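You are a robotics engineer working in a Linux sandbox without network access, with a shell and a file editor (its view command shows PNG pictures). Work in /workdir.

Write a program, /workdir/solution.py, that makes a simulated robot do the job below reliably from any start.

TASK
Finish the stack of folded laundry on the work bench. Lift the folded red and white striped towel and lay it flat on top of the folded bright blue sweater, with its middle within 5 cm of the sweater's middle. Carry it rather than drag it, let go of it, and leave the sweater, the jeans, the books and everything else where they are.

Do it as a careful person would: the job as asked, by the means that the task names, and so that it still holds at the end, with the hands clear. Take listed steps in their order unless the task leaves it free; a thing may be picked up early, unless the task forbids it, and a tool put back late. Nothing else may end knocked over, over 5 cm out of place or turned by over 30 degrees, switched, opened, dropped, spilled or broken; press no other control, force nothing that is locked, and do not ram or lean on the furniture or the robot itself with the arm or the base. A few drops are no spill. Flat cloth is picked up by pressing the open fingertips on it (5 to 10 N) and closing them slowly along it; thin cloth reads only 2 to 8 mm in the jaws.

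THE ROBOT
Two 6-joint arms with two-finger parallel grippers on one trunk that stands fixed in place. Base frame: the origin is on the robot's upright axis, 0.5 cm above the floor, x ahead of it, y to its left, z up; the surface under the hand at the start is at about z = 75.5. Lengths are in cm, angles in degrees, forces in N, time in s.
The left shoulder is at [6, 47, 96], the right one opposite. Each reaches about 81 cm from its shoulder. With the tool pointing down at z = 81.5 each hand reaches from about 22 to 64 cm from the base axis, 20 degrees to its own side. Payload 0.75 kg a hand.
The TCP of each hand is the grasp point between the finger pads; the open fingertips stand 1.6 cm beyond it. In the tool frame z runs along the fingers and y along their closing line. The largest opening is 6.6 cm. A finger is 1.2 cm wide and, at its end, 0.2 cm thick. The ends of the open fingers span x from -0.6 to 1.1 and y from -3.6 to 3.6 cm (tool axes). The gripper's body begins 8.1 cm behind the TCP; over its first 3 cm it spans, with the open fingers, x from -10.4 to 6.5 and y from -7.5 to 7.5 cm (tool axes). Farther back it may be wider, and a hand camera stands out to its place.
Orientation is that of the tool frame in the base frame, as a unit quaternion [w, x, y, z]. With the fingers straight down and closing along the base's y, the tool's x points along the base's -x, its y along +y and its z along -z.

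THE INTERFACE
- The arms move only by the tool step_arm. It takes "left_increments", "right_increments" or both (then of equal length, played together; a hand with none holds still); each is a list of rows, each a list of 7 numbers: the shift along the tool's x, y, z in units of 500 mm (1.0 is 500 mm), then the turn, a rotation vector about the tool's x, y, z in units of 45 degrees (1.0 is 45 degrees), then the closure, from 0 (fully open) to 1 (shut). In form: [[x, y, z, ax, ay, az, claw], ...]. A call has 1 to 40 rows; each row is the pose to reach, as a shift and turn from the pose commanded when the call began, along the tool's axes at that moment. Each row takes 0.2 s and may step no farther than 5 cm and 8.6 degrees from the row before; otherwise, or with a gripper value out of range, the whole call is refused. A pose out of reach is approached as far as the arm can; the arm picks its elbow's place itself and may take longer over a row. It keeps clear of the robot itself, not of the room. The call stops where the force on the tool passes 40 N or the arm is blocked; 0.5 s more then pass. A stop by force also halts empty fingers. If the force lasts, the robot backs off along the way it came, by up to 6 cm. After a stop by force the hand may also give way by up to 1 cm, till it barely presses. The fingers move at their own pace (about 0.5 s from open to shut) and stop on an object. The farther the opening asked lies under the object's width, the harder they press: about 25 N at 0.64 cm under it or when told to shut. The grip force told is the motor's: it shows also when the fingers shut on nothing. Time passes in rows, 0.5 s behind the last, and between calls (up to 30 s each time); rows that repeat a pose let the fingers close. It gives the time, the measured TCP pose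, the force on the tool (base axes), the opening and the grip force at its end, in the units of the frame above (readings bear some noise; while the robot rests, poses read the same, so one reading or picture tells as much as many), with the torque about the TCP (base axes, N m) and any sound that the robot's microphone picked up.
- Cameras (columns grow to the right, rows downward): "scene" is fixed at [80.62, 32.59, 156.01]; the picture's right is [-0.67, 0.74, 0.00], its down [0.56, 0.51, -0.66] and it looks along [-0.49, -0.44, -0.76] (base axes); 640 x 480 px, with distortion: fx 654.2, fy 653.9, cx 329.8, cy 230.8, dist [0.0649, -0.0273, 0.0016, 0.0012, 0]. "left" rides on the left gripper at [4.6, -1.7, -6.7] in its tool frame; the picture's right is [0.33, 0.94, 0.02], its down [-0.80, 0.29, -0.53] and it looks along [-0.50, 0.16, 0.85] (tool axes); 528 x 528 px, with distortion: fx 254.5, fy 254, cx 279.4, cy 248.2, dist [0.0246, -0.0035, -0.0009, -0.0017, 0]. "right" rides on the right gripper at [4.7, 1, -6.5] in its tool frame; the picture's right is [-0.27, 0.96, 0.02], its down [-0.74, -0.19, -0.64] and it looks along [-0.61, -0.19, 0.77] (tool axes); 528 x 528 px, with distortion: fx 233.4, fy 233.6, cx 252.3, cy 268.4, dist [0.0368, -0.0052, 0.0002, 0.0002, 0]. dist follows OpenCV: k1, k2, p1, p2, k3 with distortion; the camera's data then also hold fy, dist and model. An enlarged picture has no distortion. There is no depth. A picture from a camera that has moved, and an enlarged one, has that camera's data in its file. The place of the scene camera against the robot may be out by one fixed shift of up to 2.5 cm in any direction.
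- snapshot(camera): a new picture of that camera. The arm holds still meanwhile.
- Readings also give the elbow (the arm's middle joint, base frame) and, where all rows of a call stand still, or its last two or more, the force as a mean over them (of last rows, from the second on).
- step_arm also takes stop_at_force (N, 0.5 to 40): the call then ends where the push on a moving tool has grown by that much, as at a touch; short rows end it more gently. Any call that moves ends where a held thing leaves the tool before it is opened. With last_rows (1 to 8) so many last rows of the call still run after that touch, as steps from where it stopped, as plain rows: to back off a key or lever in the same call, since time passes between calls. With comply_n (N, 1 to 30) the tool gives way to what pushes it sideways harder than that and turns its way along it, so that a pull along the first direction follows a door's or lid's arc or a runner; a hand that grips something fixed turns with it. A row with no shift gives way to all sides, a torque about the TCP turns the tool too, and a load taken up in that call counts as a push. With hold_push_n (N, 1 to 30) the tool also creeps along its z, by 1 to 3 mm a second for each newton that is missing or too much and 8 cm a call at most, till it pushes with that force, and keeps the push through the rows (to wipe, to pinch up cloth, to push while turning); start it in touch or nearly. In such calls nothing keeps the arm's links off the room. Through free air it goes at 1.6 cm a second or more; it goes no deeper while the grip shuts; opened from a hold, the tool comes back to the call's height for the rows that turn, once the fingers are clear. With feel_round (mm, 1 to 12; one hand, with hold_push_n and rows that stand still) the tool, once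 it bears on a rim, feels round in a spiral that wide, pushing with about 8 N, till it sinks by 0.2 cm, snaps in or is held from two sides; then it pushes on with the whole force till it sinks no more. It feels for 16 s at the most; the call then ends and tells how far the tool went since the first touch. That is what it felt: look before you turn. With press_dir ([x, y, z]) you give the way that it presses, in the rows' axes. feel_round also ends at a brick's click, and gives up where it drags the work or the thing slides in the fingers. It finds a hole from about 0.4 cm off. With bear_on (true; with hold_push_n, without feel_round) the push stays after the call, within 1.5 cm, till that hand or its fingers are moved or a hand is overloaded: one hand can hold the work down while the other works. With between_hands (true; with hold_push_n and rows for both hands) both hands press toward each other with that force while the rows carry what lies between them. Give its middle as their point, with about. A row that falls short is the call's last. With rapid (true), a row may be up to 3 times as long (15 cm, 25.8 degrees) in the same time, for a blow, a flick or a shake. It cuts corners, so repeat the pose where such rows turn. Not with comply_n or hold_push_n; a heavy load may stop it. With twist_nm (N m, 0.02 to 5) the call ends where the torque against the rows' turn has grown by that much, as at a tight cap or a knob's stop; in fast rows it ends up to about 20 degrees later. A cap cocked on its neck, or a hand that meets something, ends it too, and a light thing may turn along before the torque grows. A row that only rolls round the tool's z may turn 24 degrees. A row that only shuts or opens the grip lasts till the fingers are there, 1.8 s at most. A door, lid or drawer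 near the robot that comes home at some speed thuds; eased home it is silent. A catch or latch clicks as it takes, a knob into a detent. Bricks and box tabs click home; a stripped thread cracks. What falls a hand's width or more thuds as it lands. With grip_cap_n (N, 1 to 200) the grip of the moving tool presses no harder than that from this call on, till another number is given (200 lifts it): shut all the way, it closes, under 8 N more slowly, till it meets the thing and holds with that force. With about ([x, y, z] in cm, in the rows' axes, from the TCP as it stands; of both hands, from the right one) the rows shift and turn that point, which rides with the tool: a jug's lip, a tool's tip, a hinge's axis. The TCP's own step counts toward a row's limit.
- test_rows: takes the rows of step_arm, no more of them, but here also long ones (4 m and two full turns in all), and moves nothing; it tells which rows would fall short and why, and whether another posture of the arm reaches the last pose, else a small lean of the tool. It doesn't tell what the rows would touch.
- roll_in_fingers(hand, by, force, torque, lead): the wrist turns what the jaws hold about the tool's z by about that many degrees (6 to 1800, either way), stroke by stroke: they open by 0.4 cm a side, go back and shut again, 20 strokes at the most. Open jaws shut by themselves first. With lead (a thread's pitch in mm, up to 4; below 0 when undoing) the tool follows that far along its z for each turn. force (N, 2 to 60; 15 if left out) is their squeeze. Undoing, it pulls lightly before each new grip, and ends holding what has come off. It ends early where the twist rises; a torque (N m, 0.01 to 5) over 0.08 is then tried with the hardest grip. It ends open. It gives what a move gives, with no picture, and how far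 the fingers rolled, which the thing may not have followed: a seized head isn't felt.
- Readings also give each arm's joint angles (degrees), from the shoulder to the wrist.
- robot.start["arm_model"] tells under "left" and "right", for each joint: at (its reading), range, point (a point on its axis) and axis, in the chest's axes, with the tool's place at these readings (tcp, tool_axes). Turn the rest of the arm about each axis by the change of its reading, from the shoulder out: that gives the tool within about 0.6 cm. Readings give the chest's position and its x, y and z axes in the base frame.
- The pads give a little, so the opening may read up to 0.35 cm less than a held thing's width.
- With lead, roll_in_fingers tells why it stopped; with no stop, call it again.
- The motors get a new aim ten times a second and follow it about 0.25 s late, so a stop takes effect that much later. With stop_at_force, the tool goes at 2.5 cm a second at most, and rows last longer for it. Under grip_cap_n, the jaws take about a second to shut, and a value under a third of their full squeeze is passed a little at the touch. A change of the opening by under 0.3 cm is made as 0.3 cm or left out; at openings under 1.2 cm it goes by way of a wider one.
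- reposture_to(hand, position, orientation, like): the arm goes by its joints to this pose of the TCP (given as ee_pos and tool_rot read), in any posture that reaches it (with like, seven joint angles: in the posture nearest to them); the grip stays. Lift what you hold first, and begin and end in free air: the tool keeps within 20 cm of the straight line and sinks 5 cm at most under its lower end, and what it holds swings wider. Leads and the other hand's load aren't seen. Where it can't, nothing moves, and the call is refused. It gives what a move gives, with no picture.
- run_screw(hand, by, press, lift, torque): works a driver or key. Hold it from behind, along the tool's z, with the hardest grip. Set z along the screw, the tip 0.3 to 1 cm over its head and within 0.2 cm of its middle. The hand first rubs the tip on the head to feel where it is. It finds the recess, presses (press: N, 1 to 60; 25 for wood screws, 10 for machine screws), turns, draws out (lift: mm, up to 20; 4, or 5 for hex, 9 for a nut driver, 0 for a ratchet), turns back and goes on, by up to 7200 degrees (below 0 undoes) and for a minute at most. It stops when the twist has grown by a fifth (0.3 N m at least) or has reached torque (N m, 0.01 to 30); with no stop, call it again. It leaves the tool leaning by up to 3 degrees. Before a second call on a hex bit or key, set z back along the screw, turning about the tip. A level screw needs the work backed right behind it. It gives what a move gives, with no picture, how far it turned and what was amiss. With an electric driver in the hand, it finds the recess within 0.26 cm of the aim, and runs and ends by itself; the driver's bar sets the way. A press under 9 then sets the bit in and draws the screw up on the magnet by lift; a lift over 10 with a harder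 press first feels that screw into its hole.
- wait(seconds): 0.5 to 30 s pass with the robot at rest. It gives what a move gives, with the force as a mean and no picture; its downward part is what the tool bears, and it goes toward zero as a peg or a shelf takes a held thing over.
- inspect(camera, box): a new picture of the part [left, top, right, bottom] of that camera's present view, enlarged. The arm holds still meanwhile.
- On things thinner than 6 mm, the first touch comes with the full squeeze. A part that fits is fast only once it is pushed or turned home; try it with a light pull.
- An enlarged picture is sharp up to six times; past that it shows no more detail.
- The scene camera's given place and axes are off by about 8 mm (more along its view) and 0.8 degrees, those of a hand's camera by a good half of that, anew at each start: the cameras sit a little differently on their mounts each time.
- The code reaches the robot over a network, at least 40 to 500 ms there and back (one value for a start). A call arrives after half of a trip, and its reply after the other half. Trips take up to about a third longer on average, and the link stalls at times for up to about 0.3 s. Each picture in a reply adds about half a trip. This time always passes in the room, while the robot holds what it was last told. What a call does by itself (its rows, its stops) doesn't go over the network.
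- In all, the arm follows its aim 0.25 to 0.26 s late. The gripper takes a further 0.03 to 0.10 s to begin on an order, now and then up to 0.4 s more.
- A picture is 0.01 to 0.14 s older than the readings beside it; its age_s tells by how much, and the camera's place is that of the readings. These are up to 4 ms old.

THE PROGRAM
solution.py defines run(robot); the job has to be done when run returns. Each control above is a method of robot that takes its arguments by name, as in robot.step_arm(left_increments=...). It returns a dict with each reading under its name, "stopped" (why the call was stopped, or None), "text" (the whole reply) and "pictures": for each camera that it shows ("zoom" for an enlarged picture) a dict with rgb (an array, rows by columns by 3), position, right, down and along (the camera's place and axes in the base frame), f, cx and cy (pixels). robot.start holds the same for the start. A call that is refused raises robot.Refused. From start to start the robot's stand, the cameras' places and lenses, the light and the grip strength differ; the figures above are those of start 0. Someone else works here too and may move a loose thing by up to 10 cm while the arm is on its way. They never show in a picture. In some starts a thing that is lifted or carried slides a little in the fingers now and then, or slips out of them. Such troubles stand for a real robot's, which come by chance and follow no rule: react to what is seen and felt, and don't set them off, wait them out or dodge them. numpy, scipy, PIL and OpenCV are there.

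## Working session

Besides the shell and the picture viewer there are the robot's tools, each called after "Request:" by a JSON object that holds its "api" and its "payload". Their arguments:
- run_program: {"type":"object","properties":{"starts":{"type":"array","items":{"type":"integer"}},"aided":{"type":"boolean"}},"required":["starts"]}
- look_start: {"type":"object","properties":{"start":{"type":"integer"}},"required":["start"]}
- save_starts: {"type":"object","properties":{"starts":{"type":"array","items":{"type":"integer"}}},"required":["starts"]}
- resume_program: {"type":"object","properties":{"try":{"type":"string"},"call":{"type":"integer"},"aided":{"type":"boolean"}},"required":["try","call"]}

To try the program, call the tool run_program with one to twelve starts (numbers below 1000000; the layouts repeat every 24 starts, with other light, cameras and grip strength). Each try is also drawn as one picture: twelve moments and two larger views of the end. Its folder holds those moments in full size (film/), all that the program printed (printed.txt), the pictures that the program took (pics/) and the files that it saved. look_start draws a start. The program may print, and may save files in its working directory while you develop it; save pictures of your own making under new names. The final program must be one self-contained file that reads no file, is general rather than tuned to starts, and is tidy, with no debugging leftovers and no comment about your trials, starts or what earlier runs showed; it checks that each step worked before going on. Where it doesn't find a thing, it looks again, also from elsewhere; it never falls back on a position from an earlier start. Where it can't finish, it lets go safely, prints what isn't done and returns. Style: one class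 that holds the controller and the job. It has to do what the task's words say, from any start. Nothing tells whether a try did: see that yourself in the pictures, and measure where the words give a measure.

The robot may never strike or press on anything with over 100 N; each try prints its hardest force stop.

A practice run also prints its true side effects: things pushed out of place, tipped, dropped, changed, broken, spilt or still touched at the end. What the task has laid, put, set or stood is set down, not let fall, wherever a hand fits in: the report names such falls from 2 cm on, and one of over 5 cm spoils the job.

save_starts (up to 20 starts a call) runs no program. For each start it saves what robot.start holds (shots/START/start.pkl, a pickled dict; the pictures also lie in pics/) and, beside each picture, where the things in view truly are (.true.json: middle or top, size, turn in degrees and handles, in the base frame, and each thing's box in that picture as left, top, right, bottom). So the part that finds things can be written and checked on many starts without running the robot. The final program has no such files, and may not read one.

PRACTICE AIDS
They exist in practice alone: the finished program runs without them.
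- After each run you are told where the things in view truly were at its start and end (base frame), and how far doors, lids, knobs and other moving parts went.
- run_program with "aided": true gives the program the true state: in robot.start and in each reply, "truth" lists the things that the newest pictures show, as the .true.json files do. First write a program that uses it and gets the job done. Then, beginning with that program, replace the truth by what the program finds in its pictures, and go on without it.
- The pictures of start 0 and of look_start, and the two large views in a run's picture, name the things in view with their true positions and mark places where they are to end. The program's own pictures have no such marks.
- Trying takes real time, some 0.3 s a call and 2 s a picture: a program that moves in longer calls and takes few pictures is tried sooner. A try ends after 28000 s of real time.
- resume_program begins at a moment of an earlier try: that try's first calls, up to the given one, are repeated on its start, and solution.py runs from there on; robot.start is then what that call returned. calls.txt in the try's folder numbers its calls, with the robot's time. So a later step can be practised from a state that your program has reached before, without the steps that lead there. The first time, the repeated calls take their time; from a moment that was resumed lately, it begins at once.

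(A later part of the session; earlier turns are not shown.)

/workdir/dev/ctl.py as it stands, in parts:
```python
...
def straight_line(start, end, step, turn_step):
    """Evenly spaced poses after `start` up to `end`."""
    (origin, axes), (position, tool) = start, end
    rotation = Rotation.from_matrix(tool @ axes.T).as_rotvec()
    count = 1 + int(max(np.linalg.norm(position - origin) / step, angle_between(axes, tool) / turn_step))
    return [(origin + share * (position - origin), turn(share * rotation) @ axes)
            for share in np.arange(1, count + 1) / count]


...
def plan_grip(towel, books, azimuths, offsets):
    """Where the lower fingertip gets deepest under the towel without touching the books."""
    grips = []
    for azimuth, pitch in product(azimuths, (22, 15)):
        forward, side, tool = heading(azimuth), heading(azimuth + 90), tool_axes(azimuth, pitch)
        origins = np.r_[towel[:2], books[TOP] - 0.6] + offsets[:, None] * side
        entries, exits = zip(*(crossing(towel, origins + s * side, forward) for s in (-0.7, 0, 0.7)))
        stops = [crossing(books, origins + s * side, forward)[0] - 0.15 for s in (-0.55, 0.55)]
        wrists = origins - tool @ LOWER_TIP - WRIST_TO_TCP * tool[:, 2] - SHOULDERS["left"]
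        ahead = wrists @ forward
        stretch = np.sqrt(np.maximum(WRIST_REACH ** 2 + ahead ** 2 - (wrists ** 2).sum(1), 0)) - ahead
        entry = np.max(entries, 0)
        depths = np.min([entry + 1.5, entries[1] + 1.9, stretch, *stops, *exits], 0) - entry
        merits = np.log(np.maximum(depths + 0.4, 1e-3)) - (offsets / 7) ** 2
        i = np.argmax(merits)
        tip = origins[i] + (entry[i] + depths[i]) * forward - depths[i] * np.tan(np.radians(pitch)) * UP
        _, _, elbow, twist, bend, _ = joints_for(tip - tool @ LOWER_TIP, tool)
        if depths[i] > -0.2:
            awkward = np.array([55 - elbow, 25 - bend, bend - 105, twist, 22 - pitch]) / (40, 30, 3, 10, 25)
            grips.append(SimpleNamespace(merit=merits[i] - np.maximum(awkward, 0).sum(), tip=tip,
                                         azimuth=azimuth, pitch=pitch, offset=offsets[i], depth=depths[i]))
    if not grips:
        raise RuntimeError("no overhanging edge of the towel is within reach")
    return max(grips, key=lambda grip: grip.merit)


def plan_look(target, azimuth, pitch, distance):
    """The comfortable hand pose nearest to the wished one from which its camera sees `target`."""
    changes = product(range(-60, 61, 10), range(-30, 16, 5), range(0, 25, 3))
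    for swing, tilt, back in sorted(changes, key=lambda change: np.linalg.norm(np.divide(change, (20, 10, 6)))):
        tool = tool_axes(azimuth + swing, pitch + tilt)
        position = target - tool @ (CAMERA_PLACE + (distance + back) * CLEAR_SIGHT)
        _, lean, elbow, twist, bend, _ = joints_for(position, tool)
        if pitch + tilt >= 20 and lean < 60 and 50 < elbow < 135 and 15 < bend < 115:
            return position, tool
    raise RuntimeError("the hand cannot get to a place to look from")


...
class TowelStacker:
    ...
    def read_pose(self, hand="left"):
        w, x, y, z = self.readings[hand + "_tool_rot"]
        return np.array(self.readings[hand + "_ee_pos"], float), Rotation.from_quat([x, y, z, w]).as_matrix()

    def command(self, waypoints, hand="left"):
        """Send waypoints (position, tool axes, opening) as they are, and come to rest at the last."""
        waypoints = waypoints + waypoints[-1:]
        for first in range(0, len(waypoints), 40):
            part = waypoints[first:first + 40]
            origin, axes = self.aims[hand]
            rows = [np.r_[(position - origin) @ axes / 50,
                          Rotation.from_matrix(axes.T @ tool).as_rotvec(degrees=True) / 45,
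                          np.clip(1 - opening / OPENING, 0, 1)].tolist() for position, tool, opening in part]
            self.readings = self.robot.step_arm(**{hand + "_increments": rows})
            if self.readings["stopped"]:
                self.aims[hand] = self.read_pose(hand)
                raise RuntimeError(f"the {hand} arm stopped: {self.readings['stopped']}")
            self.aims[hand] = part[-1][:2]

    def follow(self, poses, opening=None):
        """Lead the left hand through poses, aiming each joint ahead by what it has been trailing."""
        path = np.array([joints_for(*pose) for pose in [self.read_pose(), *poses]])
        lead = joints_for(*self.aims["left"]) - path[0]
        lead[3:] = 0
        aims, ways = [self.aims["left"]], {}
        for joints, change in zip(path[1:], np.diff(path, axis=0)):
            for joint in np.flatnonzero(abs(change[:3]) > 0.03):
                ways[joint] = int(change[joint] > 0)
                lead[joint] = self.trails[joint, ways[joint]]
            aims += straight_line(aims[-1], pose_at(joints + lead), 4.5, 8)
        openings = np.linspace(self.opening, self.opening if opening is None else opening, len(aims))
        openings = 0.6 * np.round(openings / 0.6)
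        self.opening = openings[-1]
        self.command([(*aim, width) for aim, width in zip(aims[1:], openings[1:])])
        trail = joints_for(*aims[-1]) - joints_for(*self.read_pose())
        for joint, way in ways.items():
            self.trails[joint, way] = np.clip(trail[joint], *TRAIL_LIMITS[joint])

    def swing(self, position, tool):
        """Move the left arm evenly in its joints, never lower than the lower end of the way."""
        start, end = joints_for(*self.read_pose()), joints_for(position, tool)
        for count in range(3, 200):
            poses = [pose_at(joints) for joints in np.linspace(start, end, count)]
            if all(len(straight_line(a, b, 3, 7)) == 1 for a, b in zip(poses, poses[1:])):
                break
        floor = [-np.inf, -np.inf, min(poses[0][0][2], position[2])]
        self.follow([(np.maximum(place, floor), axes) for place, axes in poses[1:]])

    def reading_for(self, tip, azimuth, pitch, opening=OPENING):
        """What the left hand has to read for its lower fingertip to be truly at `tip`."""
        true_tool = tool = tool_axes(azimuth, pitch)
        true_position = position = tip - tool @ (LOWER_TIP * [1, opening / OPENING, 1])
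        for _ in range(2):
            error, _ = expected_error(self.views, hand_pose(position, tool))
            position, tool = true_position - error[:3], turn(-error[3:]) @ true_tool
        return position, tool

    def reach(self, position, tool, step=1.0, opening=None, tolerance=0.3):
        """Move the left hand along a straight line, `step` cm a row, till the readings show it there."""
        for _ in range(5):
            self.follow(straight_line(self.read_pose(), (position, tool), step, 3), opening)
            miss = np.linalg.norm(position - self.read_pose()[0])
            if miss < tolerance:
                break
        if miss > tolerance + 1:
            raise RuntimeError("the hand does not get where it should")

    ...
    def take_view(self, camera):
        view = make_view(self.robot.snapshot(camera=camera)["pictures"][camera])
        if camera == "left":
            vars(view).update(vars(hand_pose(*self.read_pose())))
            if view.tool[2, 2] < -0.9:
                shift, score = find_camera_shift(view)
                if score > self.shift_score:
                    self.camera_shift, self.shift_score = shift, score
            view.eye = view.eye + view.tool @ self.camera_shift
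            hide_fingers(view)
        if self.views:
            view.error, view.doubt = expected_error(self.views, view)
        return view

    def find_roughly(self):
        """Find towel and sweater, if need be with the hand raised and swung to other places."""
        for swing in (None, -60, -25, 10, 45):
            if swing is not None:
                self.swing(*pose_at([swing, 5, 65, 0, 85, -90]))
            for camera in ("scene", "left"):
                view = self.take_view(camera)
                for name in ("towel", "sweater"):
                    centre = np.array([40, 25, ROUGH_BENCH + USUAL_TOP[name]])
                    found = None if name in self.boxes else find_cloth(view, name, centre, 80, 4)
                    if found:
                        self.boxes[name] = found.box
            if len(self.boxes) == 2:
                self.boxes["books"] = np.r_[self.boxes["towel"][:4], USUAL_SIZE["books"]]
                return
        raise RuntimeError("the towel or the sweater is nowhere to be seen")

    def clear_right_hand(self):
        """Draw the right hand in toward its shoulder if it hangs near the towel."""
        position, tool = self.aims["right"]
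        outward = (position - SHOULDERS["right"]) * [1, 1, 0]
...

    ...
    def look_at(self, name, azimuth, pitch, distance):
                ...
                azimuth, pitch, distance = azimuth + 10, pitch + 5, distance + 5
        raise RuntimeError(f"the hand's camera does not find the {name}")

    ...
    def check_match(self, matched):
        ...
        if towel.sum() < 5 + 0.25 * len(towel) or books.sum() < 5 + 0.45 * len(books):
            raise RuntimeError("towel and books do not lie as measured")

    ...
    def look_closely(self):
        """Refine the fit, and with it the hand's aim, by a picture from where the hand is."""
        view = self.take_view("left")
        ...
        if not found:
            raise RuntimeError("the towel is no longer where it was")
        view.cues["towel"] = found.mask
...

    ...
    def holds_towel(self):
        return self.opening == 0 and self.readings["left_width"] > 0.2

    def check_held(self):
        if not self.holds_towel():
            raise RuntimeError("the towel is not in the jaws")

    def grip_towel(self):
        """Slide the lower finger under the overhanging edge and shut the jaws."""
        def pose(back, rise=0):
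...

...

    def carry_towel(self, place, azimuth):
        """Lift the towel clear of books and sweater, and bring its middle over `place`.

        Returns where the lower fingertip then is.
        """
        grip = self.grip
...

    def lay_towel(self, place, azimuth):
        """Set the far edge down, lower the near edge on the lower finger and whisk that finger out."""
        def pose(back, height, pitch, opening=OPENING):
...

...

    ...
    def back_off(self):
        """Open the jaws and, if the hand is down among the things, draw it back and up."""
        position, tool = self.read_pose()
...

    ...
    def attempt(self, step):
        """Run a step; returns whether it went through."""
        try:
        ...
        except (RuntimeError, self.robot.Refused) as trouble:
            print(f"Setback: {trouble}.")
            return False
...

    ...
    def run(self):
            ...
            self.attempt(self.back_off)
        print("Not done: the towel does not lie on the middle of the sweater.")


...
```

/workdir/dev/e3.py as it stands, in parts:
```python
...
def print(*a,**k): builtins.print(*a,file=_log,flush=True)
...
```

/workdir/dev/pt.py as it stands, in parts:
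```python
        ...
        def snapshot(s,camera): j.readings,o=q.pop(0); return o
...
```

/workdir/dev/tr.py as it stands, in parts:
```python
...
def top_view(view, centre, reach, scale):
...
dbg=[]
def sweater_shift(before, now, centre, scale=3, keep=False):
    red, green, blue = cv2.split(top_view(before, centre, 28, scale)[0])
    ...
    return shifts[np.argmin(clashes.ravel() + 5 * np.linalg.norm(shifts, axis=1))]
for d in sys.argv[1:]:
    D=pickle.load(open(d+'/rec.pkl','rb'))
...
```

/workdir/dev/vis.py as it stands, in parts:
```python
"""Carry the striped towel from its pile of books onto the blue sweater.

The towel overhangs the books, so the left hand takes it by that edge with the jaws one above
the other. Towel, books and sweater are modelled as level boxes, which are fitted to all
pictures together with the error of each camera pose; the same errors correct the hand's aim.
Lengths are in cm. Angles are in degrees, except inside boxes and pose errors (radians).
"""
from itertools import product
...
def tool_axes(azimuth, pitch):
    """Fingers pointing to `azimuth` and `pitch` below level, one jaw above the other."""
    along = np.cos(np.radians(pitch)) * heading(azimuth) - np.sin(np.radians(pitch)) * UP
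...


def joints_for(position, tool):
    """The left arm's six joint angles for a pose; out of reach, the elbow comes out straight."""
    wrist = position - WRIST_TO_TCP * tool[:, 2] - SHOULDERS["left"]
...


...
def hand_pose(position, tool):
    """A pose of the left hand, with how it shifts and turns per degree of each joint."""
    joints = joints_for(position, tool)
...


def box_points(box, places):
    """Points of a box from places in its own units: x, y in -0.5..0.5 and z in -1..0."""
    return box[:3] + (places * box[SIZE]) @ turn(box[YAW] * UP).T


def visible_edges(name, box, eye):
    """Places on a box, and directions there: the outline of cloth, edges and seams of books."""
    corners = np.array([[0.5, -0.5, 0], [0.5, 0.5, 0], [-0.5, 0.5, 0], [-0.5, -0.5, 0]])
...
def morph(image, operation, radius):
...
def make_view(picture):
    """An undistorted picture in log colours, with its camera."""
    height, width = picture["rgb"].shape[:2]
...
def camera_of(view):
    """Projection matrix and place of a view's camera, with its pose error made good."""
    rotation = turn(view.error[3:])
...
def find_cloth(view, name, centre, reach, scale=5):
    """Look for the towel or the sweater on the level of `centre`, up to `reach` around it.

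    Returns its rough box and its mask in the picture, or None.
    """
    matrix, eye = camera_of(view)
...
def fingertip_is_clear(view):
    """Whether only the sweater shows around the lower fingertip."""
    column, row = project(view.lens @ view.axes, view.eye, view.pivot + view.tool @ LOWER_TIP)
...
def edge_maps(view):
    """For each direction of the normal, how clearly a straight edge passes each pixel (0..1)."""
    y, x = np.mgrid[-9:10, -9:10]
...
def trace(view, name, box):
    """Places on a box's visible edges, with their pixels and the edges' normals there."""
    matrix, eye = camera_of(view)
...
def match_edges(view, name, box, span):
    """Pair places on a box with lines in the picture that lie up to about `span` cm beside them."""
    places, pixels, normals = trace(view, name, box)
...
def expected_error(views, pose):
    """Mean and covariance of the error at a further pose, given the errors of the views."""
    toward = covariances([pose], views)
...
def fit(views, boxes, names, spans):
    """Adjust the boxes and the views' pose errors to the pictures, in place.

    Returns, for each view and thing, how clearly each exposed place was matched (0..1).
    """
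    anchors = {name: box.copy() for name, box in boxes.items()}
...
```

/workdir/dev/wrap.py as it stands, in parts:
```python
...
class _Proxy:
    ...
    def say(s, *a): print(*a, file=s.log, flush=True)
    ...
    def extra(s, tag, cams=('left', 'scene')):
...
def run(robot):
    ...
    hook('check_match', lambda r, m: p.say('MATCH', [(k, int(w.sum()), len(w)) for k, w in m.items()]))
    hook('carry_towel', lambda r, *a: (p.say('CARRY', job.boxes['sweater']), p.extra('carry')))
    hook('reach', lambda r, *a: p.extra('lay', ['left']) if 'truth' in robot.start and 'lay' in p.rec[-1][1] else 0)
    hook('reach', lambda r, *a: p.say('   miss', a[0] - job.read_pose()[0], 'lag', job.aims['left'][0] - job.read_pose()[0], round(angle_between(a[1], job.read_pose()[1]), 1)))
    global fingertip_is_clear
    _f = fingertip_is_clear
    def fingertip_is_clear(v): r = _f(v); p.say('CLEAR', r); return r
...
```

View /workdir/dev/v.png

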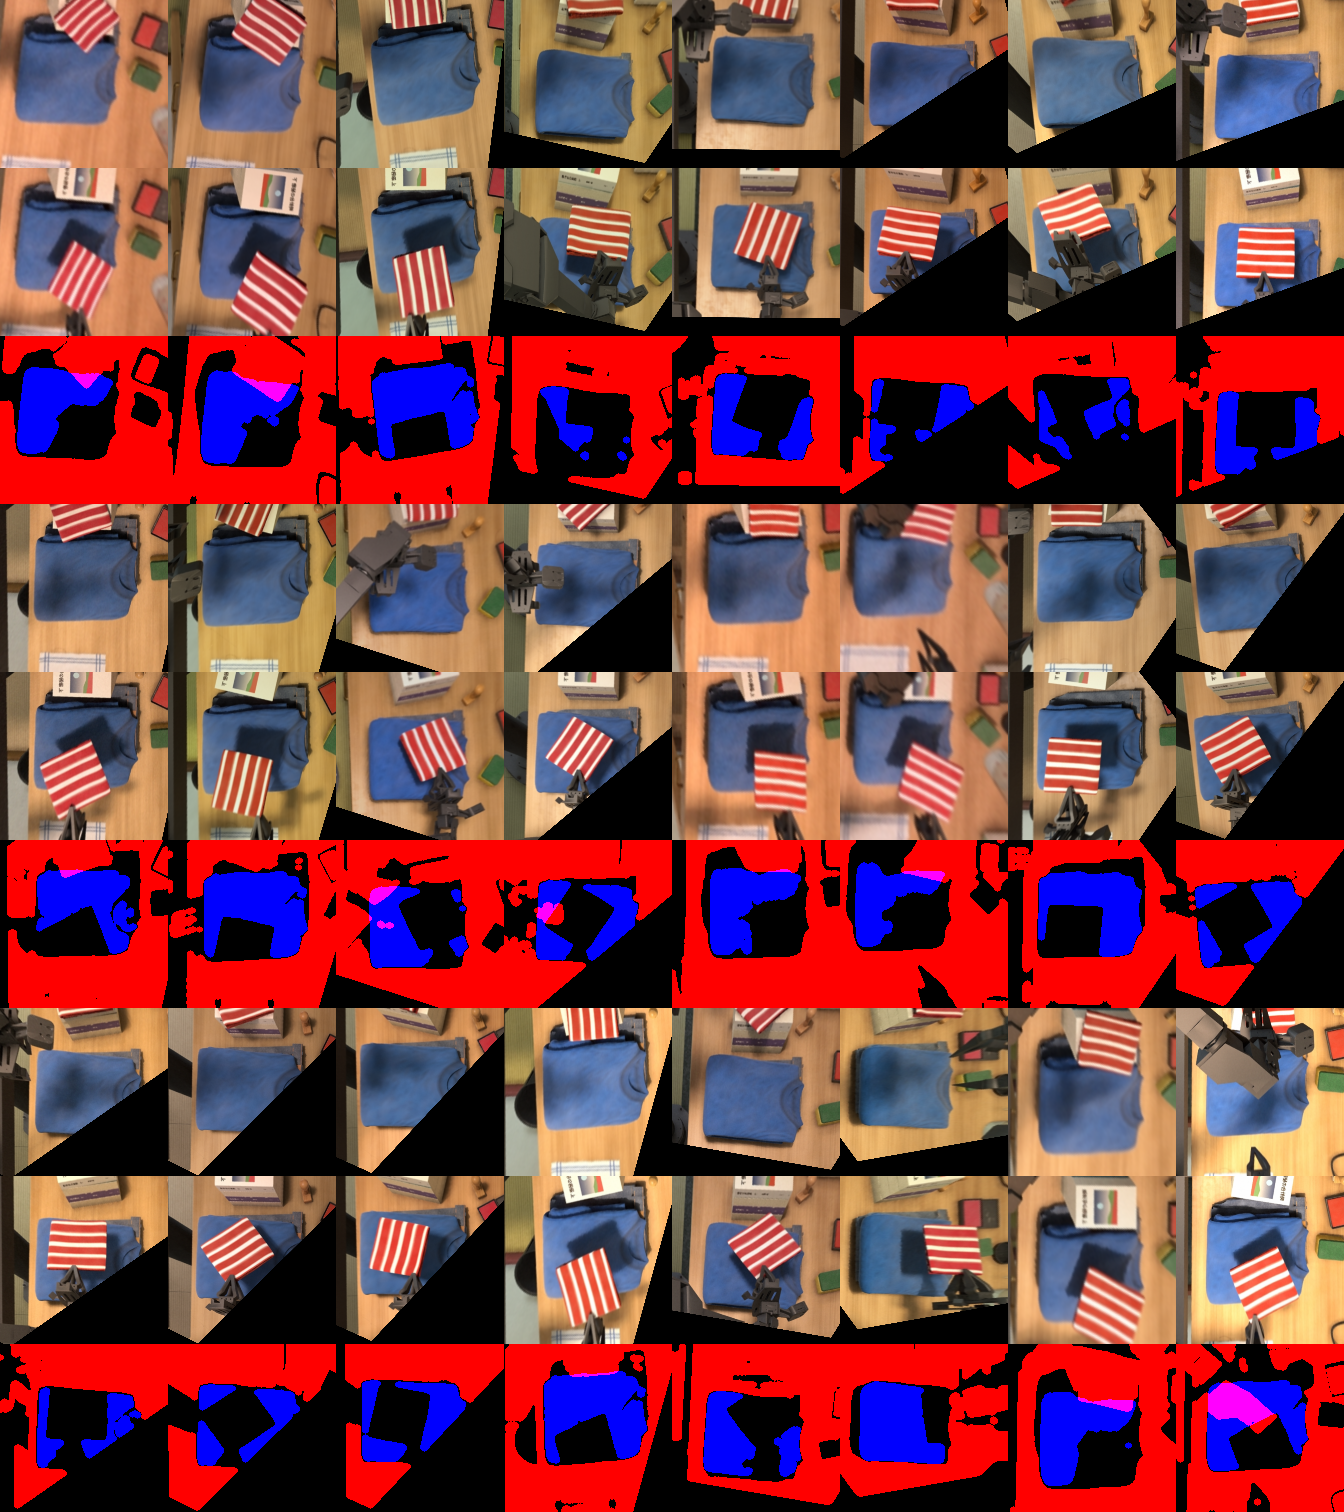

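```bash
cd /workdir && python - <<'E'
s=open('dev/tr.py').read()
a=s.index("def sweater_shift"); b=s.index("for d in sys.argv")
s=s[:a]+'''def sweater_rim(view, centre, reach, scale):
    red, _, blue = cv2.split(top_view(view, centre, reach, scale)[0])
    cloth, ground = (morph(difference > 0.2, cv2.MORPH_OPEN, scale) for difference in (blue - red, red - blue))
    slope = np.dstack(np.gradient(cv2.GaussianBlur(np.float32(cloth), (0, 0), 0.5 * scale)))
    return slope * morph(ground, cv2.MORPH_DILATE, 2 * scale)[..., None]
info=[]
def sweater_shift(before, now, centre, scale=3, keep=False):
    A,B=sweater_rim(now, centre, 40, scale), sweater_rim(before, centre, 28, scale)
    scores = cv2.matchTemplate(A,B, cv2.TM_CCORR)
    _,best,_,loc=cv2.minMaxLoc(scores)
    if keep:
        a=np.clip(np.exp(top_view(now, centre, 28, scale)[0])-8,0,255)
        n=lambda x:np.clip(np.linalg.norm(x,axis=2)*1000,0,255)
        c=np.dstack([n(B),n(A)[12*scale:-12*scale,12*scale:-12*scale],0*n(B)])
        dbg.append(np.vstack([c]).astype(np.uint8))
        t=scores.copy(); cv2.circle(t,loc,2*scale,0,-1); info.append((round(best,1),round(float(t.max()),1)))
    return np.array(loc) / scale - 12
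'''+s[b:].replace("*out)","*out,info[-1])")
open('dev/tr.py','w').write(s)
E
python dev/tr.py runs/02[234]_* runs/013_* runs/012_*
```

```text
tart38 [0. 0.] [0. 0.] [0. 0.] [0. 0.] [0. 0.] (32.7, 21.6)
rt1023 [0. 0.] [0. 0.] [0. 0.] [0. 0.] [0. 0.] (33.7, 26.1)
rt1024 [0. 0.] [0. 0.] [0. 0.] [0. 0.] [0. 0.] (36.3, 22.4)
rt1025 [0. 0.] [0. 0.] [0. 0.] [0. 0.] [0. 0.] (10.9, 8.5)
rt1026 [0. 0.] [0. 0.] [0. 0.] [0. 0.] [0. 0.] (41.9, 22.1)
rt1027 [0. 0.] [0. 0.] [0. 0.] [0. 0.] [0. 0.] (26.3, 13.2)
rt1028 [0. 0.] [0. 0.] [0. 0.] [0. 0.] [0. 0.] (25.6, 19.1)
rt1029 [0. 0.] [0. 0.] [0. 0.] [0. 0.] [0. 0.] (28.5, 17.7)
rt1030 [0. 0.] [0. 0.] [0. 0.] [0. 0.] [0. 0.] (37.1, 20.3)
rt1031 [0. 0.] [0. 0.] [0. 0.] [0. 0.] [0. 0.] (36.1, 21.5)
rt1032 [0. 0.] [0. 0.] [0. 0.] [0. 0.] [0. 0.] (24.1, 11.9)
rt1033 [0. 0.] [0. 0.] [0. 0.] [0. 0.] [0. 0.] (24.4, 11.7)
rt1034 [ 0.  -0.3] [ 0.  -0.3] [ 0.  -0.3] [ 0.  -0.3] [ 0.  -0.3] (31.7, 20.0)
rt1035 [0. 0.] [0. 0.] [0. 0.] [0. 0.] [0. 0.] (30.3, 15.3)
rt1003 [0. 0.] [0. 0.] [0. 0.] [0. 0.] [0. 0.] (32.9, 19.7)
rt1004 [0. 0.] [0. 0.] [0. 0.] [0. 0.] [0. 0.] (29.0, 13.0)
rt1005 [0. 0.] [0. 0.] [0. 0.] [0. 0.] [0. 0.] (25.0, 14.9)
rt1006 [0. 0.] [0. 0.] [0. 0.] [0. 0.] [0. 0.] (27.9, 12.0)
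rt1007 [0. 0.] [0. 0.] [0. 0.] [0. 0.] [0. 0.] (36.5, 17.9)
rt1008 [0. 0.] [0. 0.] [0. 0.] [0. 0.] [0. 0.] (36.5, 22.0)
rt1009 [0. 0.] [0. 0.] [0. 0.] [0. 0.] [0. 0.] (37.4, 19.7)
rt1010 [0. 0.] [0. 0.] [0. 0.] [0. 0.] [0. 0.] (39.3, 22.2)
rt1011 [0. 0.] [0. 0.] [0. 0.] [0. 0.] [0. 0.] (28.3, 19.2)
rt1012 [0. 0.] [0. 0.] [0. 0.] [0. 0.] [0. 0.] (27.1, 18.4)
tart34 [0. 0.] [0. 0.] [0. 0.] [0. 0.] [0. 0.] (22.9, 13.3)
tart38 [0. 0.] [0. 0.] [0. 0.] [0. 0.] [0. 0.] (34.1, 20.5)
tart39 [0. 0.] [0. 0.] [0. 0.] [0. 0.] [0. 0.] (26.5, 17.7)
tart40 [0. 0.] [0. 0.] [0. 0.] [0. 0.] [0. 0.] (32.4, 24.8)
tart41 [0. 0.] [0. 0.] [19.   1.7] [0. 0.] [0. 0.] (9.9, 5.6)
tart42 [0. 0.] [0. 0.] [0. 0.] [0. 0.] [0. 0.] (29.2, 15.5)
start7 [0. 0.] [0. 0.] [0. 0.] [0. 0.] [0. 0.] (35.9, 16.6)
start9 [0. 0.] [0. 0.] [0. 0.] [0. 0.] [0. 0.] (35.2, 22.6)
```

```bash
cd /workdir && cat > dev/final.py <<'E'
"""Carry the striped towel from its pile of books onto the blue sweater.

The towel overhangs the books, so the left hand takes it by that edge with the jaws one above
the other. Towel and books are modelled as level boxes, which are fitted to the hand camera's
pictures together with the error of each camera pose; the same errors correct the hand's aim.
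Lengths are in cm. Angles are in degrees, except inside boxes and pose errors (radians).
"""
from itertools import product
from types import SimpleNamespace

import cv2
import numpy as np
from scipy.linalg import block_diag
from scipy.ndimage import map_coordinates
from scipy.spatial.transform import Rotation

UP = np.array([0.0, 0.0, 1.0])
TOLERANCE = 5.0  # between the middles of towel and sweater
ATTEMPTS = 5

# The arms.
SHOULDERS = {"left": np.array([6.0, 47.0, 96.0]), "right": np.array([6.0, -47.0, 96.0])}
UPPER_ARM = np.array([5.95, 0.0, 30.0])
FOREARM = 30.0
WRIST_TO_TCP = 20.0
WRIST_REACH = 59.6
WORKSPACE_MIDDLE = np.array([40.0, 25.0, 76.0])  # at about bench height
JOINT_SPREAD = np.array([0.8, 0.3, 0.3, 3.0, 2.0, 2.0])  # between a joint's reading and its true angle
# How far the two shoulder joints and the elbow stay behind their aims, going down and going up.
USUAL_TRAILS = ((-0.2, 0.2), (-1.5, 0.5), (-0.5, 0.5))
TRAIL_LIMITS = ((-0.8, 0.8), (-3.5, 1.1), (-1.5, 1.3))

# The hand, in its tool frame.
FULL_OPENING = 6.6
HOLDING_OPENING = 1.0
OPENING_STEP = 0.6
LOWER_TIP = np.array([0.3, 3.3, 1.6])
CAMERA_PLACE = np.array([5.0, -1.4, -6.8])
CLEAR_SIGHT = np.array([-0.33, 0.12, 0.936])  # from the camera past the fingers
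FINGER_OUTLINES = (np.array([[-0.95, 3.3, -2], [-0.2, 3.3, 1.6], [0.8, 3.3, 1.6], [1.55, 3.7, -1]]),
                   np.array([[0.8, -3.3, 1.6], [-0.18, -3.3, 1.6], [-0.47, -3.3, -2]]))
UPPER_FINGER_BACK = np.array([1.7, -4.6, -1])
GRIP_SHOVE = 1.2  # the slanted jaws push the towel ahead as they shut

# The things. A box is [x, y, top, yaw, length, width, height].
TOP, YAW, LENGTH, WIDTH, HEIGHT = range(2, 7)
SIZE = slice(LENGTH, None)
FITTED = ("towel", "books")
USUAL_SIZE = {"towel": (15.5, 15.5, 1.0), "books": (18.2, 12.8, 12.0), "sweater": (32.0, 26.0, 6.0)}
SIZE_SPREAD = {"towel": (1.0, 1.0, 0.1), "books": (0.3, 0.2, 0.2)}
OUTLINE_NOISE = {"towel": 0.3, "books": 0.1}
USUAL_TOP = {"towel": 13.15, "books": 12.0, "sweater": 9.0}  # above the bench
SWEATER_OUTLINE_LEVEL = 2.3  # above the bench; seen aslant, the outline takes in the stack's side
BOOK_COUNT = 4
EDGE_DIRECTIONS = 18


# ---------------------------------------------------------------- geometry

def heading(azimuth):
    return np.array([np.cos(np.radians(azimuth)), np.sin(np.radians(azimuth)), 0.0])


def azimuth_of(vector):
    return np.degrees(np.arctan2(vector[1], vector[0]))


def unit(vectors):
    return vectors / np.maximum(np.linalg.norm(vectors, axis=-1, keepdims=True), 1e-9)


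def turn(rotation_vector):
    return Rotation.from_rotvec(rotation_vector).as_matrix()


def angle_between(a, b):
    return np.degrees(Rotation.from_matrix(a.T @ b).magnitude())


def tool_axes(azimuth, pitch):
    """Fingers pointing to `azimuth` and `pitch` below level, one jaw above the other."""
    along = np.cos(np.radians(pitch)) * heading(azimuth) - np.sin(np.radians(pitch)) * UP
    side = heading(azimuth - 90)
    return np.column_stack([side, np.cross(along, side), along])


def straight_line(start, end, step, turn_step):
    """Evenly spaced poses after `start` up to `end`."""
    (origin, axes), (position, tool) = start, end
    rotation = Rotation.from_matrix(tool @ axes.T).as_rotvec()
    count = 1 + int(max(np.linalg.norm(position - origin) / step, angle_between(axes, tool) / turn_step))
    return [(origin + share * (position - origin), turn(share * rotation) @ axes)
            for share in np.arange(1, count + 1) / count]


def joints_for(position, tool):
    """The left arm's six joint angles for a pose; out of reach, the elbow comes out straight."""
    wrist = position - WRIST_TO_TCP * tool[:, 2] - SHOULDERS["left"]
    upper, crank = np.linalg.norm(UPPER_ARM), np.arctan2(UPPER_ARM[0], UPPER_ARM[2])
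    bend = np.arccos(np.clip((wrist @ wrist - upper ** 2 - FOREARM ** 2) / (2 * upper * FOREARM), -1, 1))
    swing = np.arctan2(wrist[1], wrist[0])
    lean = (np.arctan2(np.hypot(*wrist[:2]), wrist[2])
            - np.arctan2(FOREARM * np.sin(bend), upper + FOREARM * np.cos(bend)))
    rest = Rotation.from_euler("ZY", [swing, lean + bend]).as_matrix().T @ tool
    return np.degrees([swing, lean - crank, bend + crank, np.arctan2(rest[1, 2], rest[0, 2]),
                       np.arccos(np.clip(rest[2, 2], -1, 1)), np.arctan2(rest[2, 1], -rest[2, 0])])


def pose_at(joints):
    swing, lean, elbow, *wrist = np.radians(joints)
    upper = Rotation.from_euler("ZY", [swing, lean]).as_matrix()
    fore = Rotation.from_euler("ZY", [swing, lean + elbow]).as_matrix()
    tool = fore @ Rotation.from_euler("ZYZ", wrist).as_matrix()
    return SHOULDERS["left"] + upper @ UPPER_ARM + FOREARM * fore[:, 2] + WRIST_TO_TCP * tool[:, 2], tool


def hand_pose(position, tool):
    """A pose of the left hand, with how it shifts and turns per degree of each joint."""
    joints = joints_for(position, tool)
    origin, axes = pose_at(joints)
    columns = [np.r_[place - origin, Rotation.from_matrix(nudged @ axes.T).as_rotvec()]
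               for place, nudged in map(pose_at, joints + np.eye(6))]
    return SimpleNamespace(pivot=position, tool=tool, jacobian=np.column_stack(columns))


def box_points(box, places):
    """Points of a box from places in its own units: x, y in -0.5..0.5 and z in -1..0."""
    return box[:3] + (places * box[SIZE]) @ turn(box[YAW] * UP).T


def crossing(box, origins, direction):
    """Distances along level rays at which they enter (far off if never) and leave a box's footprint."""
    axes = turn(box[YAW] * UP)[:, :2]
    sides = np.array([-0.5, 0.5])[:, None, None] * box[[LENGTH, WIDTH]]
    bounds = (sides - (origins - box[:3]) @ axes) / (direction @ axes + 1e-9)
    entry, leave = bounds.min(0).max(1), bounds.max(0).min(1)
    return np.where(entry < leave, entry, 1e3), leave


def visible_edges(name, box, eye):
    """Places on a box, and directions there: the outline of cloth, edges and seams of books."""
    corners = np.array([[0.5, -0.5, 0], [0.5, 0.5, 0], [-0.5, 0.5, 0], [-0.5, -0.5, 0]])
    sides = [(corners[i], corners[(i + 1) % 4]) for i in range(4)]
    axes = turn(box[YAW] * UP)
    facing = [unit(eye - box_points(box, (a + b - UP) / 2)) @ axes @ (a + b) for a, b in sides]
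    edges = []  # both ends, and how much the edge counts
    for i, (a, b) in enumerate(sides):
        edges.append((a - UP, b - UP, 1) if name != "books" and facing[i] > 0 else (a, b, 1))
        if name == "books":
            edges += [(a - drop * UP, b - drop * UP, np.clip(2 * facing[i] - 0.2, 0, 1))
                      for drop in np.arange(1, BOOK_COUNT + 1) / BOOK_COUNT]
            edges.append((a, a - UP, 1.5 * (max(facing[i], facing[i - 1]) > 0)))
    counts = [round(weight * np.linalg.norm((b - a) * USUAL_SIZE[name]) / 1.3) for a, b, weight in edges]
    places = [np.linspace(a, b, count + 2)[1:-1] for (a, b, _), count in zip(edges, counts)]
    return np.concatenate(places), np.repeat([b - a for a, b, _ in edges], counts, axis=0)


# ---------------------------------------------------------------- pictures

def morph(image, operation, radius):
    disc = cv2.getStructuringElement(cv2.MORPH_ELLIPSE, (2 * max(1, round(radius)) + 1,) * 2)
    if image.dtype == bool:
        return cv2.morphologyEx(image.astype(np.uint8), operation, disc) > 0
    return cv2.morphologyEx(image, operation, disc)


def largest_blob(mask):
    count, labels, stats, _ = cv2.connectedComponentsWithStats(mask.astype(np.uint8))
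    return labels == 1 + np.argmax(stats[1:, cv2.CC_STAT_AREA]) if count > 1 else mask


def sample(image, pixels, outside=0.0):
    return map_coordinates(image, [pixels[..., 1], pixels[..., 0]], float, order=1, cval=outside)


def make_view(picture):
    """An undistorted picture in log colours, with its camera."""
    height, width = picture["rgb"].shape[:2]
    lens = np.array([[picture["f"], 0, picture["cx"]],
                     [0, picture.get("fy", picture["f"]), picture["cy"]], [0, 0, 1.0]])
    distortion = np.array(picture.get("dist", np.zeros(5)), float)
    u, v = cv2.initUndistortRectifyMap(lens, distortion, None, lens, (width, height), cv2.CV_32FC1)
    rgb = cv2.remap(np.float32(picture["rgb"]), u, v, cv2.INTER_LINEAR, borderMode=cv2.BORDER_REPLICATE)
    axes = Rotation.from_matrix([picture["right"], picture["down"], picture["along"]]).as_matrix()
    eye = np.array(picture["position"], float)
    return SimpleNamespace(colours=np.log(cv2.GaussianBlur(rgb, (0, 0), 0.7) + 8), lens=lens,
                           axes=axes, eye=eye, pivot=eye, tool=None, error=np.zeros(6), cues={},
                           hidden=(u < 3) | (v < 3) | (u > width - 4) | (v > height - 4))


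def camera_of(view):
    """Projection matrix and place of a view's camera, with its pose error made good."""
    rotation = turn(view.error[3:])
    return (view.lens @ view.axes @ rotation.T,
            view.pivot + view.error[:3] + rotation @ (view.eye - view.pivot))


def project(matrix, eye, points):
    rays = (points - eye) @ matrix.T
    return rays[..., :2] / np.maximum(rays[..., 2:], 0.1)


def normals_of(tangents):
    return unit(tangents[..., ::-1] * [1, -1])


def find_camera_shift(view):
    """How far the hand's camera sits from its given place (tool axes), by the fingers' outlines.

    Returns that shift and how well the outlines then match (up to 1).
    """
    matrix, eye = view.lens @ view.axes @ view.tool, (view.eye - view.pivot) @ view.tool
    brightness = cv2.GaussianBlur(view.colours.max(2), (0, 0), 1)
    segments = np.concatenate([np.stack([outline[:-1], outline[1:]], 1) for outline in FINGER_OUTLINES])
    grid = np.array(list(product(range(-11, 12), repeat=3))) * [1, 1, 2] @ view.axes @ view.tool
    shift = np.zeros(3)
    for step in (0.1, 0.015):
        shifts = shift + step * grid
        ends = project(matrix, (eye + shifts)[:, None, None], segments)
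        tangents = ends[:, :, 1:] - ends[:, :, :1]
        pixels = ends[:, :, :1] + np.linspace(0.15, 0.85, 6)[:, None] * tangents
        outward = 1.5 * normals_of(tangents)
        contrast = sample(brightness, pixels + outward) - sample(brightness, pixels - outward)
        scores = np.tanh(3 * contrast).mean((1, 2)) - 0.03 * (shifts ** 2).sum(1)
        shift = shifts[np.argmax(scores)]
    return shift, scores.max()


def hide_fingers(view):
    cover = np.zeros(view.hidden.shape, np.uint8)
    lower, upper = FINGER_OUTLINES
    for finger in (lower, np.vstack([UPPER_FINGER_BACK, upper])):
        outline = project(view.lens @ view.axes, view.eye, view.pivot + finger @ view.tool.T)
        outline[[0, -1]] += 900 * unit(outline[[0, -1]] - outline[[1, -2]])
        cv2.fillPoly(cover, [outline.round().astype(np.int32)], 1)
    view.hidden = view.hidden | morph(cover > 0, cv2.MORPH_DILATE, 4)


def top_view(view, centre, reach, scale):
    """The level of `centre`, up to `reach` around it, drawn from above at `scale` pixels to the cm.

    Returns its colours and the warp that leads back into the picture.
    """
    matrix, eye = camera_of(view)
    warp = matrix @ np.column_stack([[1 / scale, 0, 0], [0, 1 / scale, 0], centre - [reach, reach, 0] - eye])
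    size = (round(2 * reach * scale),) * 2
    colours = cv2.warpPerspective(view.colours, warp, size, flags=cv2.INTER_LINEAR | cv2.WARP_INVERSE_MAP)
    rows, columns = np.indices(size)
    behind_camera = warp[2, 0] * columns + warp[2, 1] * rows + warp[2, 2] < 1
    colours[behind_camera] = 0
    return colours, warp


def towel_mask(colours, scale):
    """The red and white striped patch in a top view, or None."""
    red, green, blue = cv2.split(colours)
    redness = red - green
    reds = morph(redness, cv2.MORPH_CLOSE, 1.1 * scale)
    whites = morph(redness, cv2.MORPH_OPEN, 1.8 * scale)
    contrast = morph(green, cv2.MORPH_CLOSE, 1.8 * scale) - morph(green, cv2.MORPH_OPEN, 1.1 * scale)
    striped = (reds - whites > 0.45) & (whites < 0.35) & (contrast > 0.45)
    core = largest_blob(morph(striped, cv2.MORPH_OPEN, 2.2 * scale))
    if core.sum() < 30 * scale ** 2:
        return None
    stripes = core & (redness >= np.median(redness[core]))
    alike = ((redness > 0.68 * np.median(redness[stripes]))
             & (abs(green - blue - np.median((green - blue)[stripes])) < 0.28)
             & (red > np.median(red[stripes]) - 1.2))
    mask = morph(alike & morph(core, cv2.MORPH_DILATE, 5 * scale) | core, cv2.MORPH_CLOSE, 1.1 * scale)
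    return largest_blob(morph(mask, cv2.MORPH_OPEN, 0.8 * scale))


def sweater_mask(colours, scale):
    """The large bright blue patch in a top view, or None."""
    red, green, blue = cv2.split(cv2.GaussianBlur(colours, (0, 0), 0.2 * scale))
    blueness = blue - red
    core = largest_blob(morph((blueness > 0.33) & (blue - green > 0.08), cv2.MORPH_OPEN, 1.5 * scale))
    if core.sum() < 200 * scale ** 2:
        return None
    patch = largest_blob(morph(blueness > 0.45 * np.median(blueness[core]), cv2.MORPH_OPEN, scale))
    hull = cv2.convexHull(cv2.findNonZero(patch.astype(np.uint8)))
    return cv2.fillConvexPoly(patch.astype(np.uint8), hull, 1) > 0


def find_cloth(view, name, centre, reach, scale=5):
    """Look for the towel or the sweater on the level of `centre`, up to `reach` around it.

    Returns its rough box, its mask in the picture and the share of it that shows, or None.
    """
    colours, warp = top_view(view, centre, reach, scale)
    mask = (towel_mask if name == "towel" else sweater_mask)(colours, scale)
    if mask is None:
        return None
    middle, sides, angle = cv2.minAreaRect(cv2.findNonZero(mask.astype(np.uint8)))
    yaw = np.radians(angle if sides[0] >= sides[1] else angle + 90)
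    box = np.r_[centre[:2] - reach + np.divide(middle, scale), centre[2], yaw, USUAL_SIZE[name]]
    mask_in_picture = cv2.warpPerspective(np.float32(mask), warp, view.hidden.shape[::-1])
    return SimpleNamespace(box=box, mask=cv2.GaussianBlur(mask_in_picture, (0, 0), 1),
                           share=mask.sum() / scale ** 2 / (box[LENGTH] * box[WIDTH]))


def sweater_rim(view, centre, reach, scale):
    """A top view of the directions in which blue cloth borders on something of a warm colour."""
    red, _, blue = cv2.split(top_view(view, centre, reach, scale)[0])
    cloth = morph(blue - red > 0.2, cv2.MORPH_OPEN, scale)
    ground = morph(red - blue > 0.2, cv2.MORPH_OPEN, scale)
    slopes = np.dstack(np.gradient(cv2.GaussianBlur(np.float32(cloth), (0, 0), 0.5 * scale)))
    return slopes * morph(ground, cv2.MORPH_DILATE, 2 * scale)[..., None]


def sweater_shift(before, now, centre, limit=12, scale=3):
    """How far the sweater has clearly moved between two views of the fixed camera."""
    scores = cv2.matchTemplate(sweater_rim(now, centre, 28 + limit, scale),
                               sweater_rim(before, centre, 28, scale), cv2.TM_CCORR)
    _, best, _, place = cv2.minMaxLoc(scores)
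    unmoved = scores[limit * scale, limit * scale]
    return np.divide(place, scale) - limit if best > max(unmoved + 4, 12) else np.zeros(2)


def fingertip_is_clear(view):
    """Whether only the sweater shows around the lower fingertip."""
    column, row = project(view.lens @ view.axes, view.eye, view.pivot + view.tool @ LOWER_TIP)
    rows, columns = np.indices(view.hidden.shape)
    red, _, blue = view.colours[(np.hypot(rows - row, columns - column) < 16) & ~view.hidden].T
    return np.mean(blue - red > 0.1) > 0.7


def edge_maps(view):
    """For each direction of the normal, how clearly a straight edge passes each pixel (0..1)."""
    y, x = np.mgrid[-9:10, -9:10]
    red, green, blue = cv2.split(view.colours)
    channels = cv2.merge([(red + green + blue) / 3, 0.7 * (red - blue)])
    rows, columns = np.indices(view.hidden.shape, np.float32)
    responses, crests = [], []
    for angle in np.arange(EDGE_DIRECTIONS) * np.pi / EDGE_DIRECTIONS:
        cos, sin = np.float32([np.cos(angle), np.sin(angle)])
        across, along = cos * x + sin * y, cos * y - sin * x
        kernel = across * np.exp(-across ** 2 / 2 - along ** 2 / 32)
        response = np.linalg.norm(cv2.filter2D(channels, -1, 2 * kernel / abs(kernel).sum()), axis=2)
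        beside = [cv2.remap(response, columns + s * cos, rows + s * sin, cv2.INTER_LINEAR) for s in (-1, 1)]
        responses.append(response)
        crests.append(response >= np.maximum(*beside))
    responses = np.array(responses)
    covered = view.hidden | morph(view.cues["towel"] > 0.5, cv2.MORPH_DILATE, 3)
    keep = np.array(crests) & (responses > 0.85 * responses.max(0)) & ~covered
    return keep * responses ** 2 / (responses ** 2 + 0.04 ** 2)


def edge_strength(maps, pixels, normals):
    direction = np.arctan2(normals[..., 1], normals[..., 0]) * EDGE_DIRECTIONS / np.pi
    columns = np.clip(pixels[..., 0].round(), 0, maps.shape[2] - 1).astype(int)
    rows = np.clip(pixels[..., 1].round(), 0, maps.shape[1] - 1).astype(int)
    return maps[direction.round().astype(int) % EDGE_DIRECTIONS, rows, columns]


# ---------------------------------------------------------------- fitting

def trace(view, name, box):
    """Places on a box's visible edges, with their pixels and the edges' normals there."""
    matrix, eye = camera_of(view)
    places, directions = visible_edges(name, box, eye)
    pixels = project(matrix, eye, box_points(box, places))
    ahead = project(matrix, eye, box_points(box, places + 0.01 * directions))
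    return places, pixels, normals_of(pixels - ahead)


def match_edges(view, name, box, span):
    """Pair places on a box with lines in the picture that lie up to about `span` cm beside them."""
    places, pixels, normals = trace(view, name, box)
    depths = np.maximum((box_points(box, places) - view.eye) @ view.axes[2], 5)
    spans = np.maximum(span * view.lens[0, 0] / depths, 2)[:, None]
    offsets = np.arange(-2 * spans.max(), 2 * spans.max(), 0.7)
    probes = pixels[:, None] + offsets[:, None] * normals[:, None]
    cue = view.cues[name]
    if name == "books":
        strength = edge_strength(cue, probes, normals[:, None])
    else:
        strength = 1.5 * (sample(cue, probes - normals[:, None]) - sample(cue, probes + normals[:, None]))
    strength = strength * (1 - sample(view.hidden, probes, 1.0)) * np.exp(-0.5 * (offsets / spans) ** 2)
    found = probes[np.arange(len(probes)), strength.argmax(1)]
    lines = np.column_stack([normals, -(normals * found).sum(1)])
    exposed = sample(view.hidden, pixels, 1.0) < 0.5
    if name == "books":
        exposed &= sample(view.cues["towel"], pixels) < 0.01
    weights = strength.max(1)[exposed]
    return places[exposed], lines[exposed], weights * (weights > 0.12)


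def error_covariance(a, b):
    """Covariance of the errors at two poses of the hand, which come mostly from offsets of the joints."""
    apart = np.linalg.norm(a.pivot - b.pivot) / 60 + np.linalg.norm(a.tool - b.tool) / 2
    rest = np.diag(np.repeat([0.4, 0.016], 3) ** 2) * (np.exp(-apart) + 0.05 * (a is b))
    return a.jacobian * JOINT_SPREAD ** 2 @ b.jacobian.T + rest


def covariances(some, others):
    return np.block([[error_covariance(a, b) for b in others] for a in some])


def expected_error(views, pose):
    """Mean and covariance of the error at a further pose, given the errors of the views."""
    toward = covariances([pose], views)
    gain = np.linalg.solve(covariances(views, views), toward.T).T
    errors = np.concatenate([view.error for view in views])
    return gain @ errors, error_covariance(pose, pose) - gain @ toward.T


def prior(views, boxes, anchors):
    """Normal equations of what is known beforehand: usual sizes, towel on books, small pose errors."""
    state = np.concatenate([boxes[name] for name in FITTED])
    rows = list(np.eye(len(state)))
    values = np.concatenate([np.r_[anchors[name][:4], USUAL_SIZE[name]] for name in FITTED]).tolist()
    spreads = np.concatenate([np.r_[10, 10, 3, 1, SIZE_SPREAD[name]] for name in FITTED]).tolist()
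    towel, books = np.reshape(rows, (len(FITTED), 7, -1))
    rows += [towel[TOP] - books[TOP], towel[LENGTH] - towel[WIDTH]]
    values += [USUAL_TOP["towel"] - USUAL_TOP["books"], 0]
    spreads += [0.12, 0.6]
    rows, values = np.divide(rows, np.c_[spreads]), np.divide(values, spreads)
    stiffness = np.linalg.inv(covariances(views, views))
    errors = np.concatenate([view.error for view in views])
    return block_diag(rows.T @ rows, stiffness), np.r_[rows.T @ (values - rows @ state), -stiffness @ errors]


def fit(views, boxes, names, spans):
    """Adjust the boxes and the views' pose errors to the pictures, in place.

    Returns, for each view and thing, how clearly each exposed place was matched (0..1).
    """
    anchors = dict(boxes)
    for span in spans:
        matches = [(i, name, *match_edges(view, name, boxes[name], span + 2 * OUTLINE_NOISE[name]))
                   for i, view in enumerate(views) for name in names]
        for _ in range(3):
            normal, pull = prior(views, boxes, anchors)
            for i, name, places, lines, weights in matches:
                view, box, noise = views[i], boxes[name], OUTLINE_NOISE[name]
                matrix, eye = camera_of(view)
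                planes, points = unit(lines @ matrix), box_points(box, places)
                misses = (planes * (points - eye)).sum(1)
                jacobian = np.column_stack([
                    planes, np.cross(points - box[:3], planes) @ UP, planes @ turn(box[YAW] * UP) * places,
                    -planes, np.cross(planes, points - view.pivot - view.error[:3])])
                weights = weights / (6 * noise ** 2) / (1 + (misses / (noise + span / 2)) ** 2)
                index = np.r_[7 * FITTED.index(name) + np.arange(7), 7 * len(FITTED) + 6 * i + np.arange(6)]
                normal[np.ix_(index, index)] += jacobian.T * weights @ jacobian
                pull[index] -= jacobian.T @ (weights * misses)
            box_steps, view_steps = np.split(np.linalg.solve(normal, pull), [7 * len(FITTED)])
            for name, step in zip(FITTED, box_steps.reshape(-1, 7)):
                boxes[name] = boxes[name] + step
            for view, step in zip(views, view_steps.reshape(-1, 6)):
                view.error = view.error + step
    return {(i, name): weights for i, name, _, _, weights in matches}


def best_fit(views, boxes, seeds, spans):
    """Fit from several seeds (boxes, pose errors) and keep the fit that explains most."""
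    results = []
    for candidate, errors in seeds:
        for view, error in zip(views, errors):
            view.error = error
        matched = fit(views, candidate, FITTED, spans)
        errors = np.array([view.error for view in views])
        support = sum((weights - 0.35).sum() for weights in matched.values())
        strain = errors.ravel() @ np.linalg.solve(covariances(views, views), errors.ravel())
        off_centre = np.linalg.norm((candidate["towel"] - candidate["books"])[:2])
        results.append((support - (strain + off_centre ** 2) / 2, candidate, errors, matched))
    _, best, errors, matched = max(results, key=lambda result: result[0])
    boxes.update(best)
    for view, error in zip(views, errors):
        view.error = error
    return matched


def guess_books(views, towel, count=8):
    """The likeliest distinct places of the pile of books under the towel, by a search over the edges."""
    shifts = np.array([(x, y, 0) for x, y in product(np.arange(-6, 6.1, 0.5), repeat=2)])
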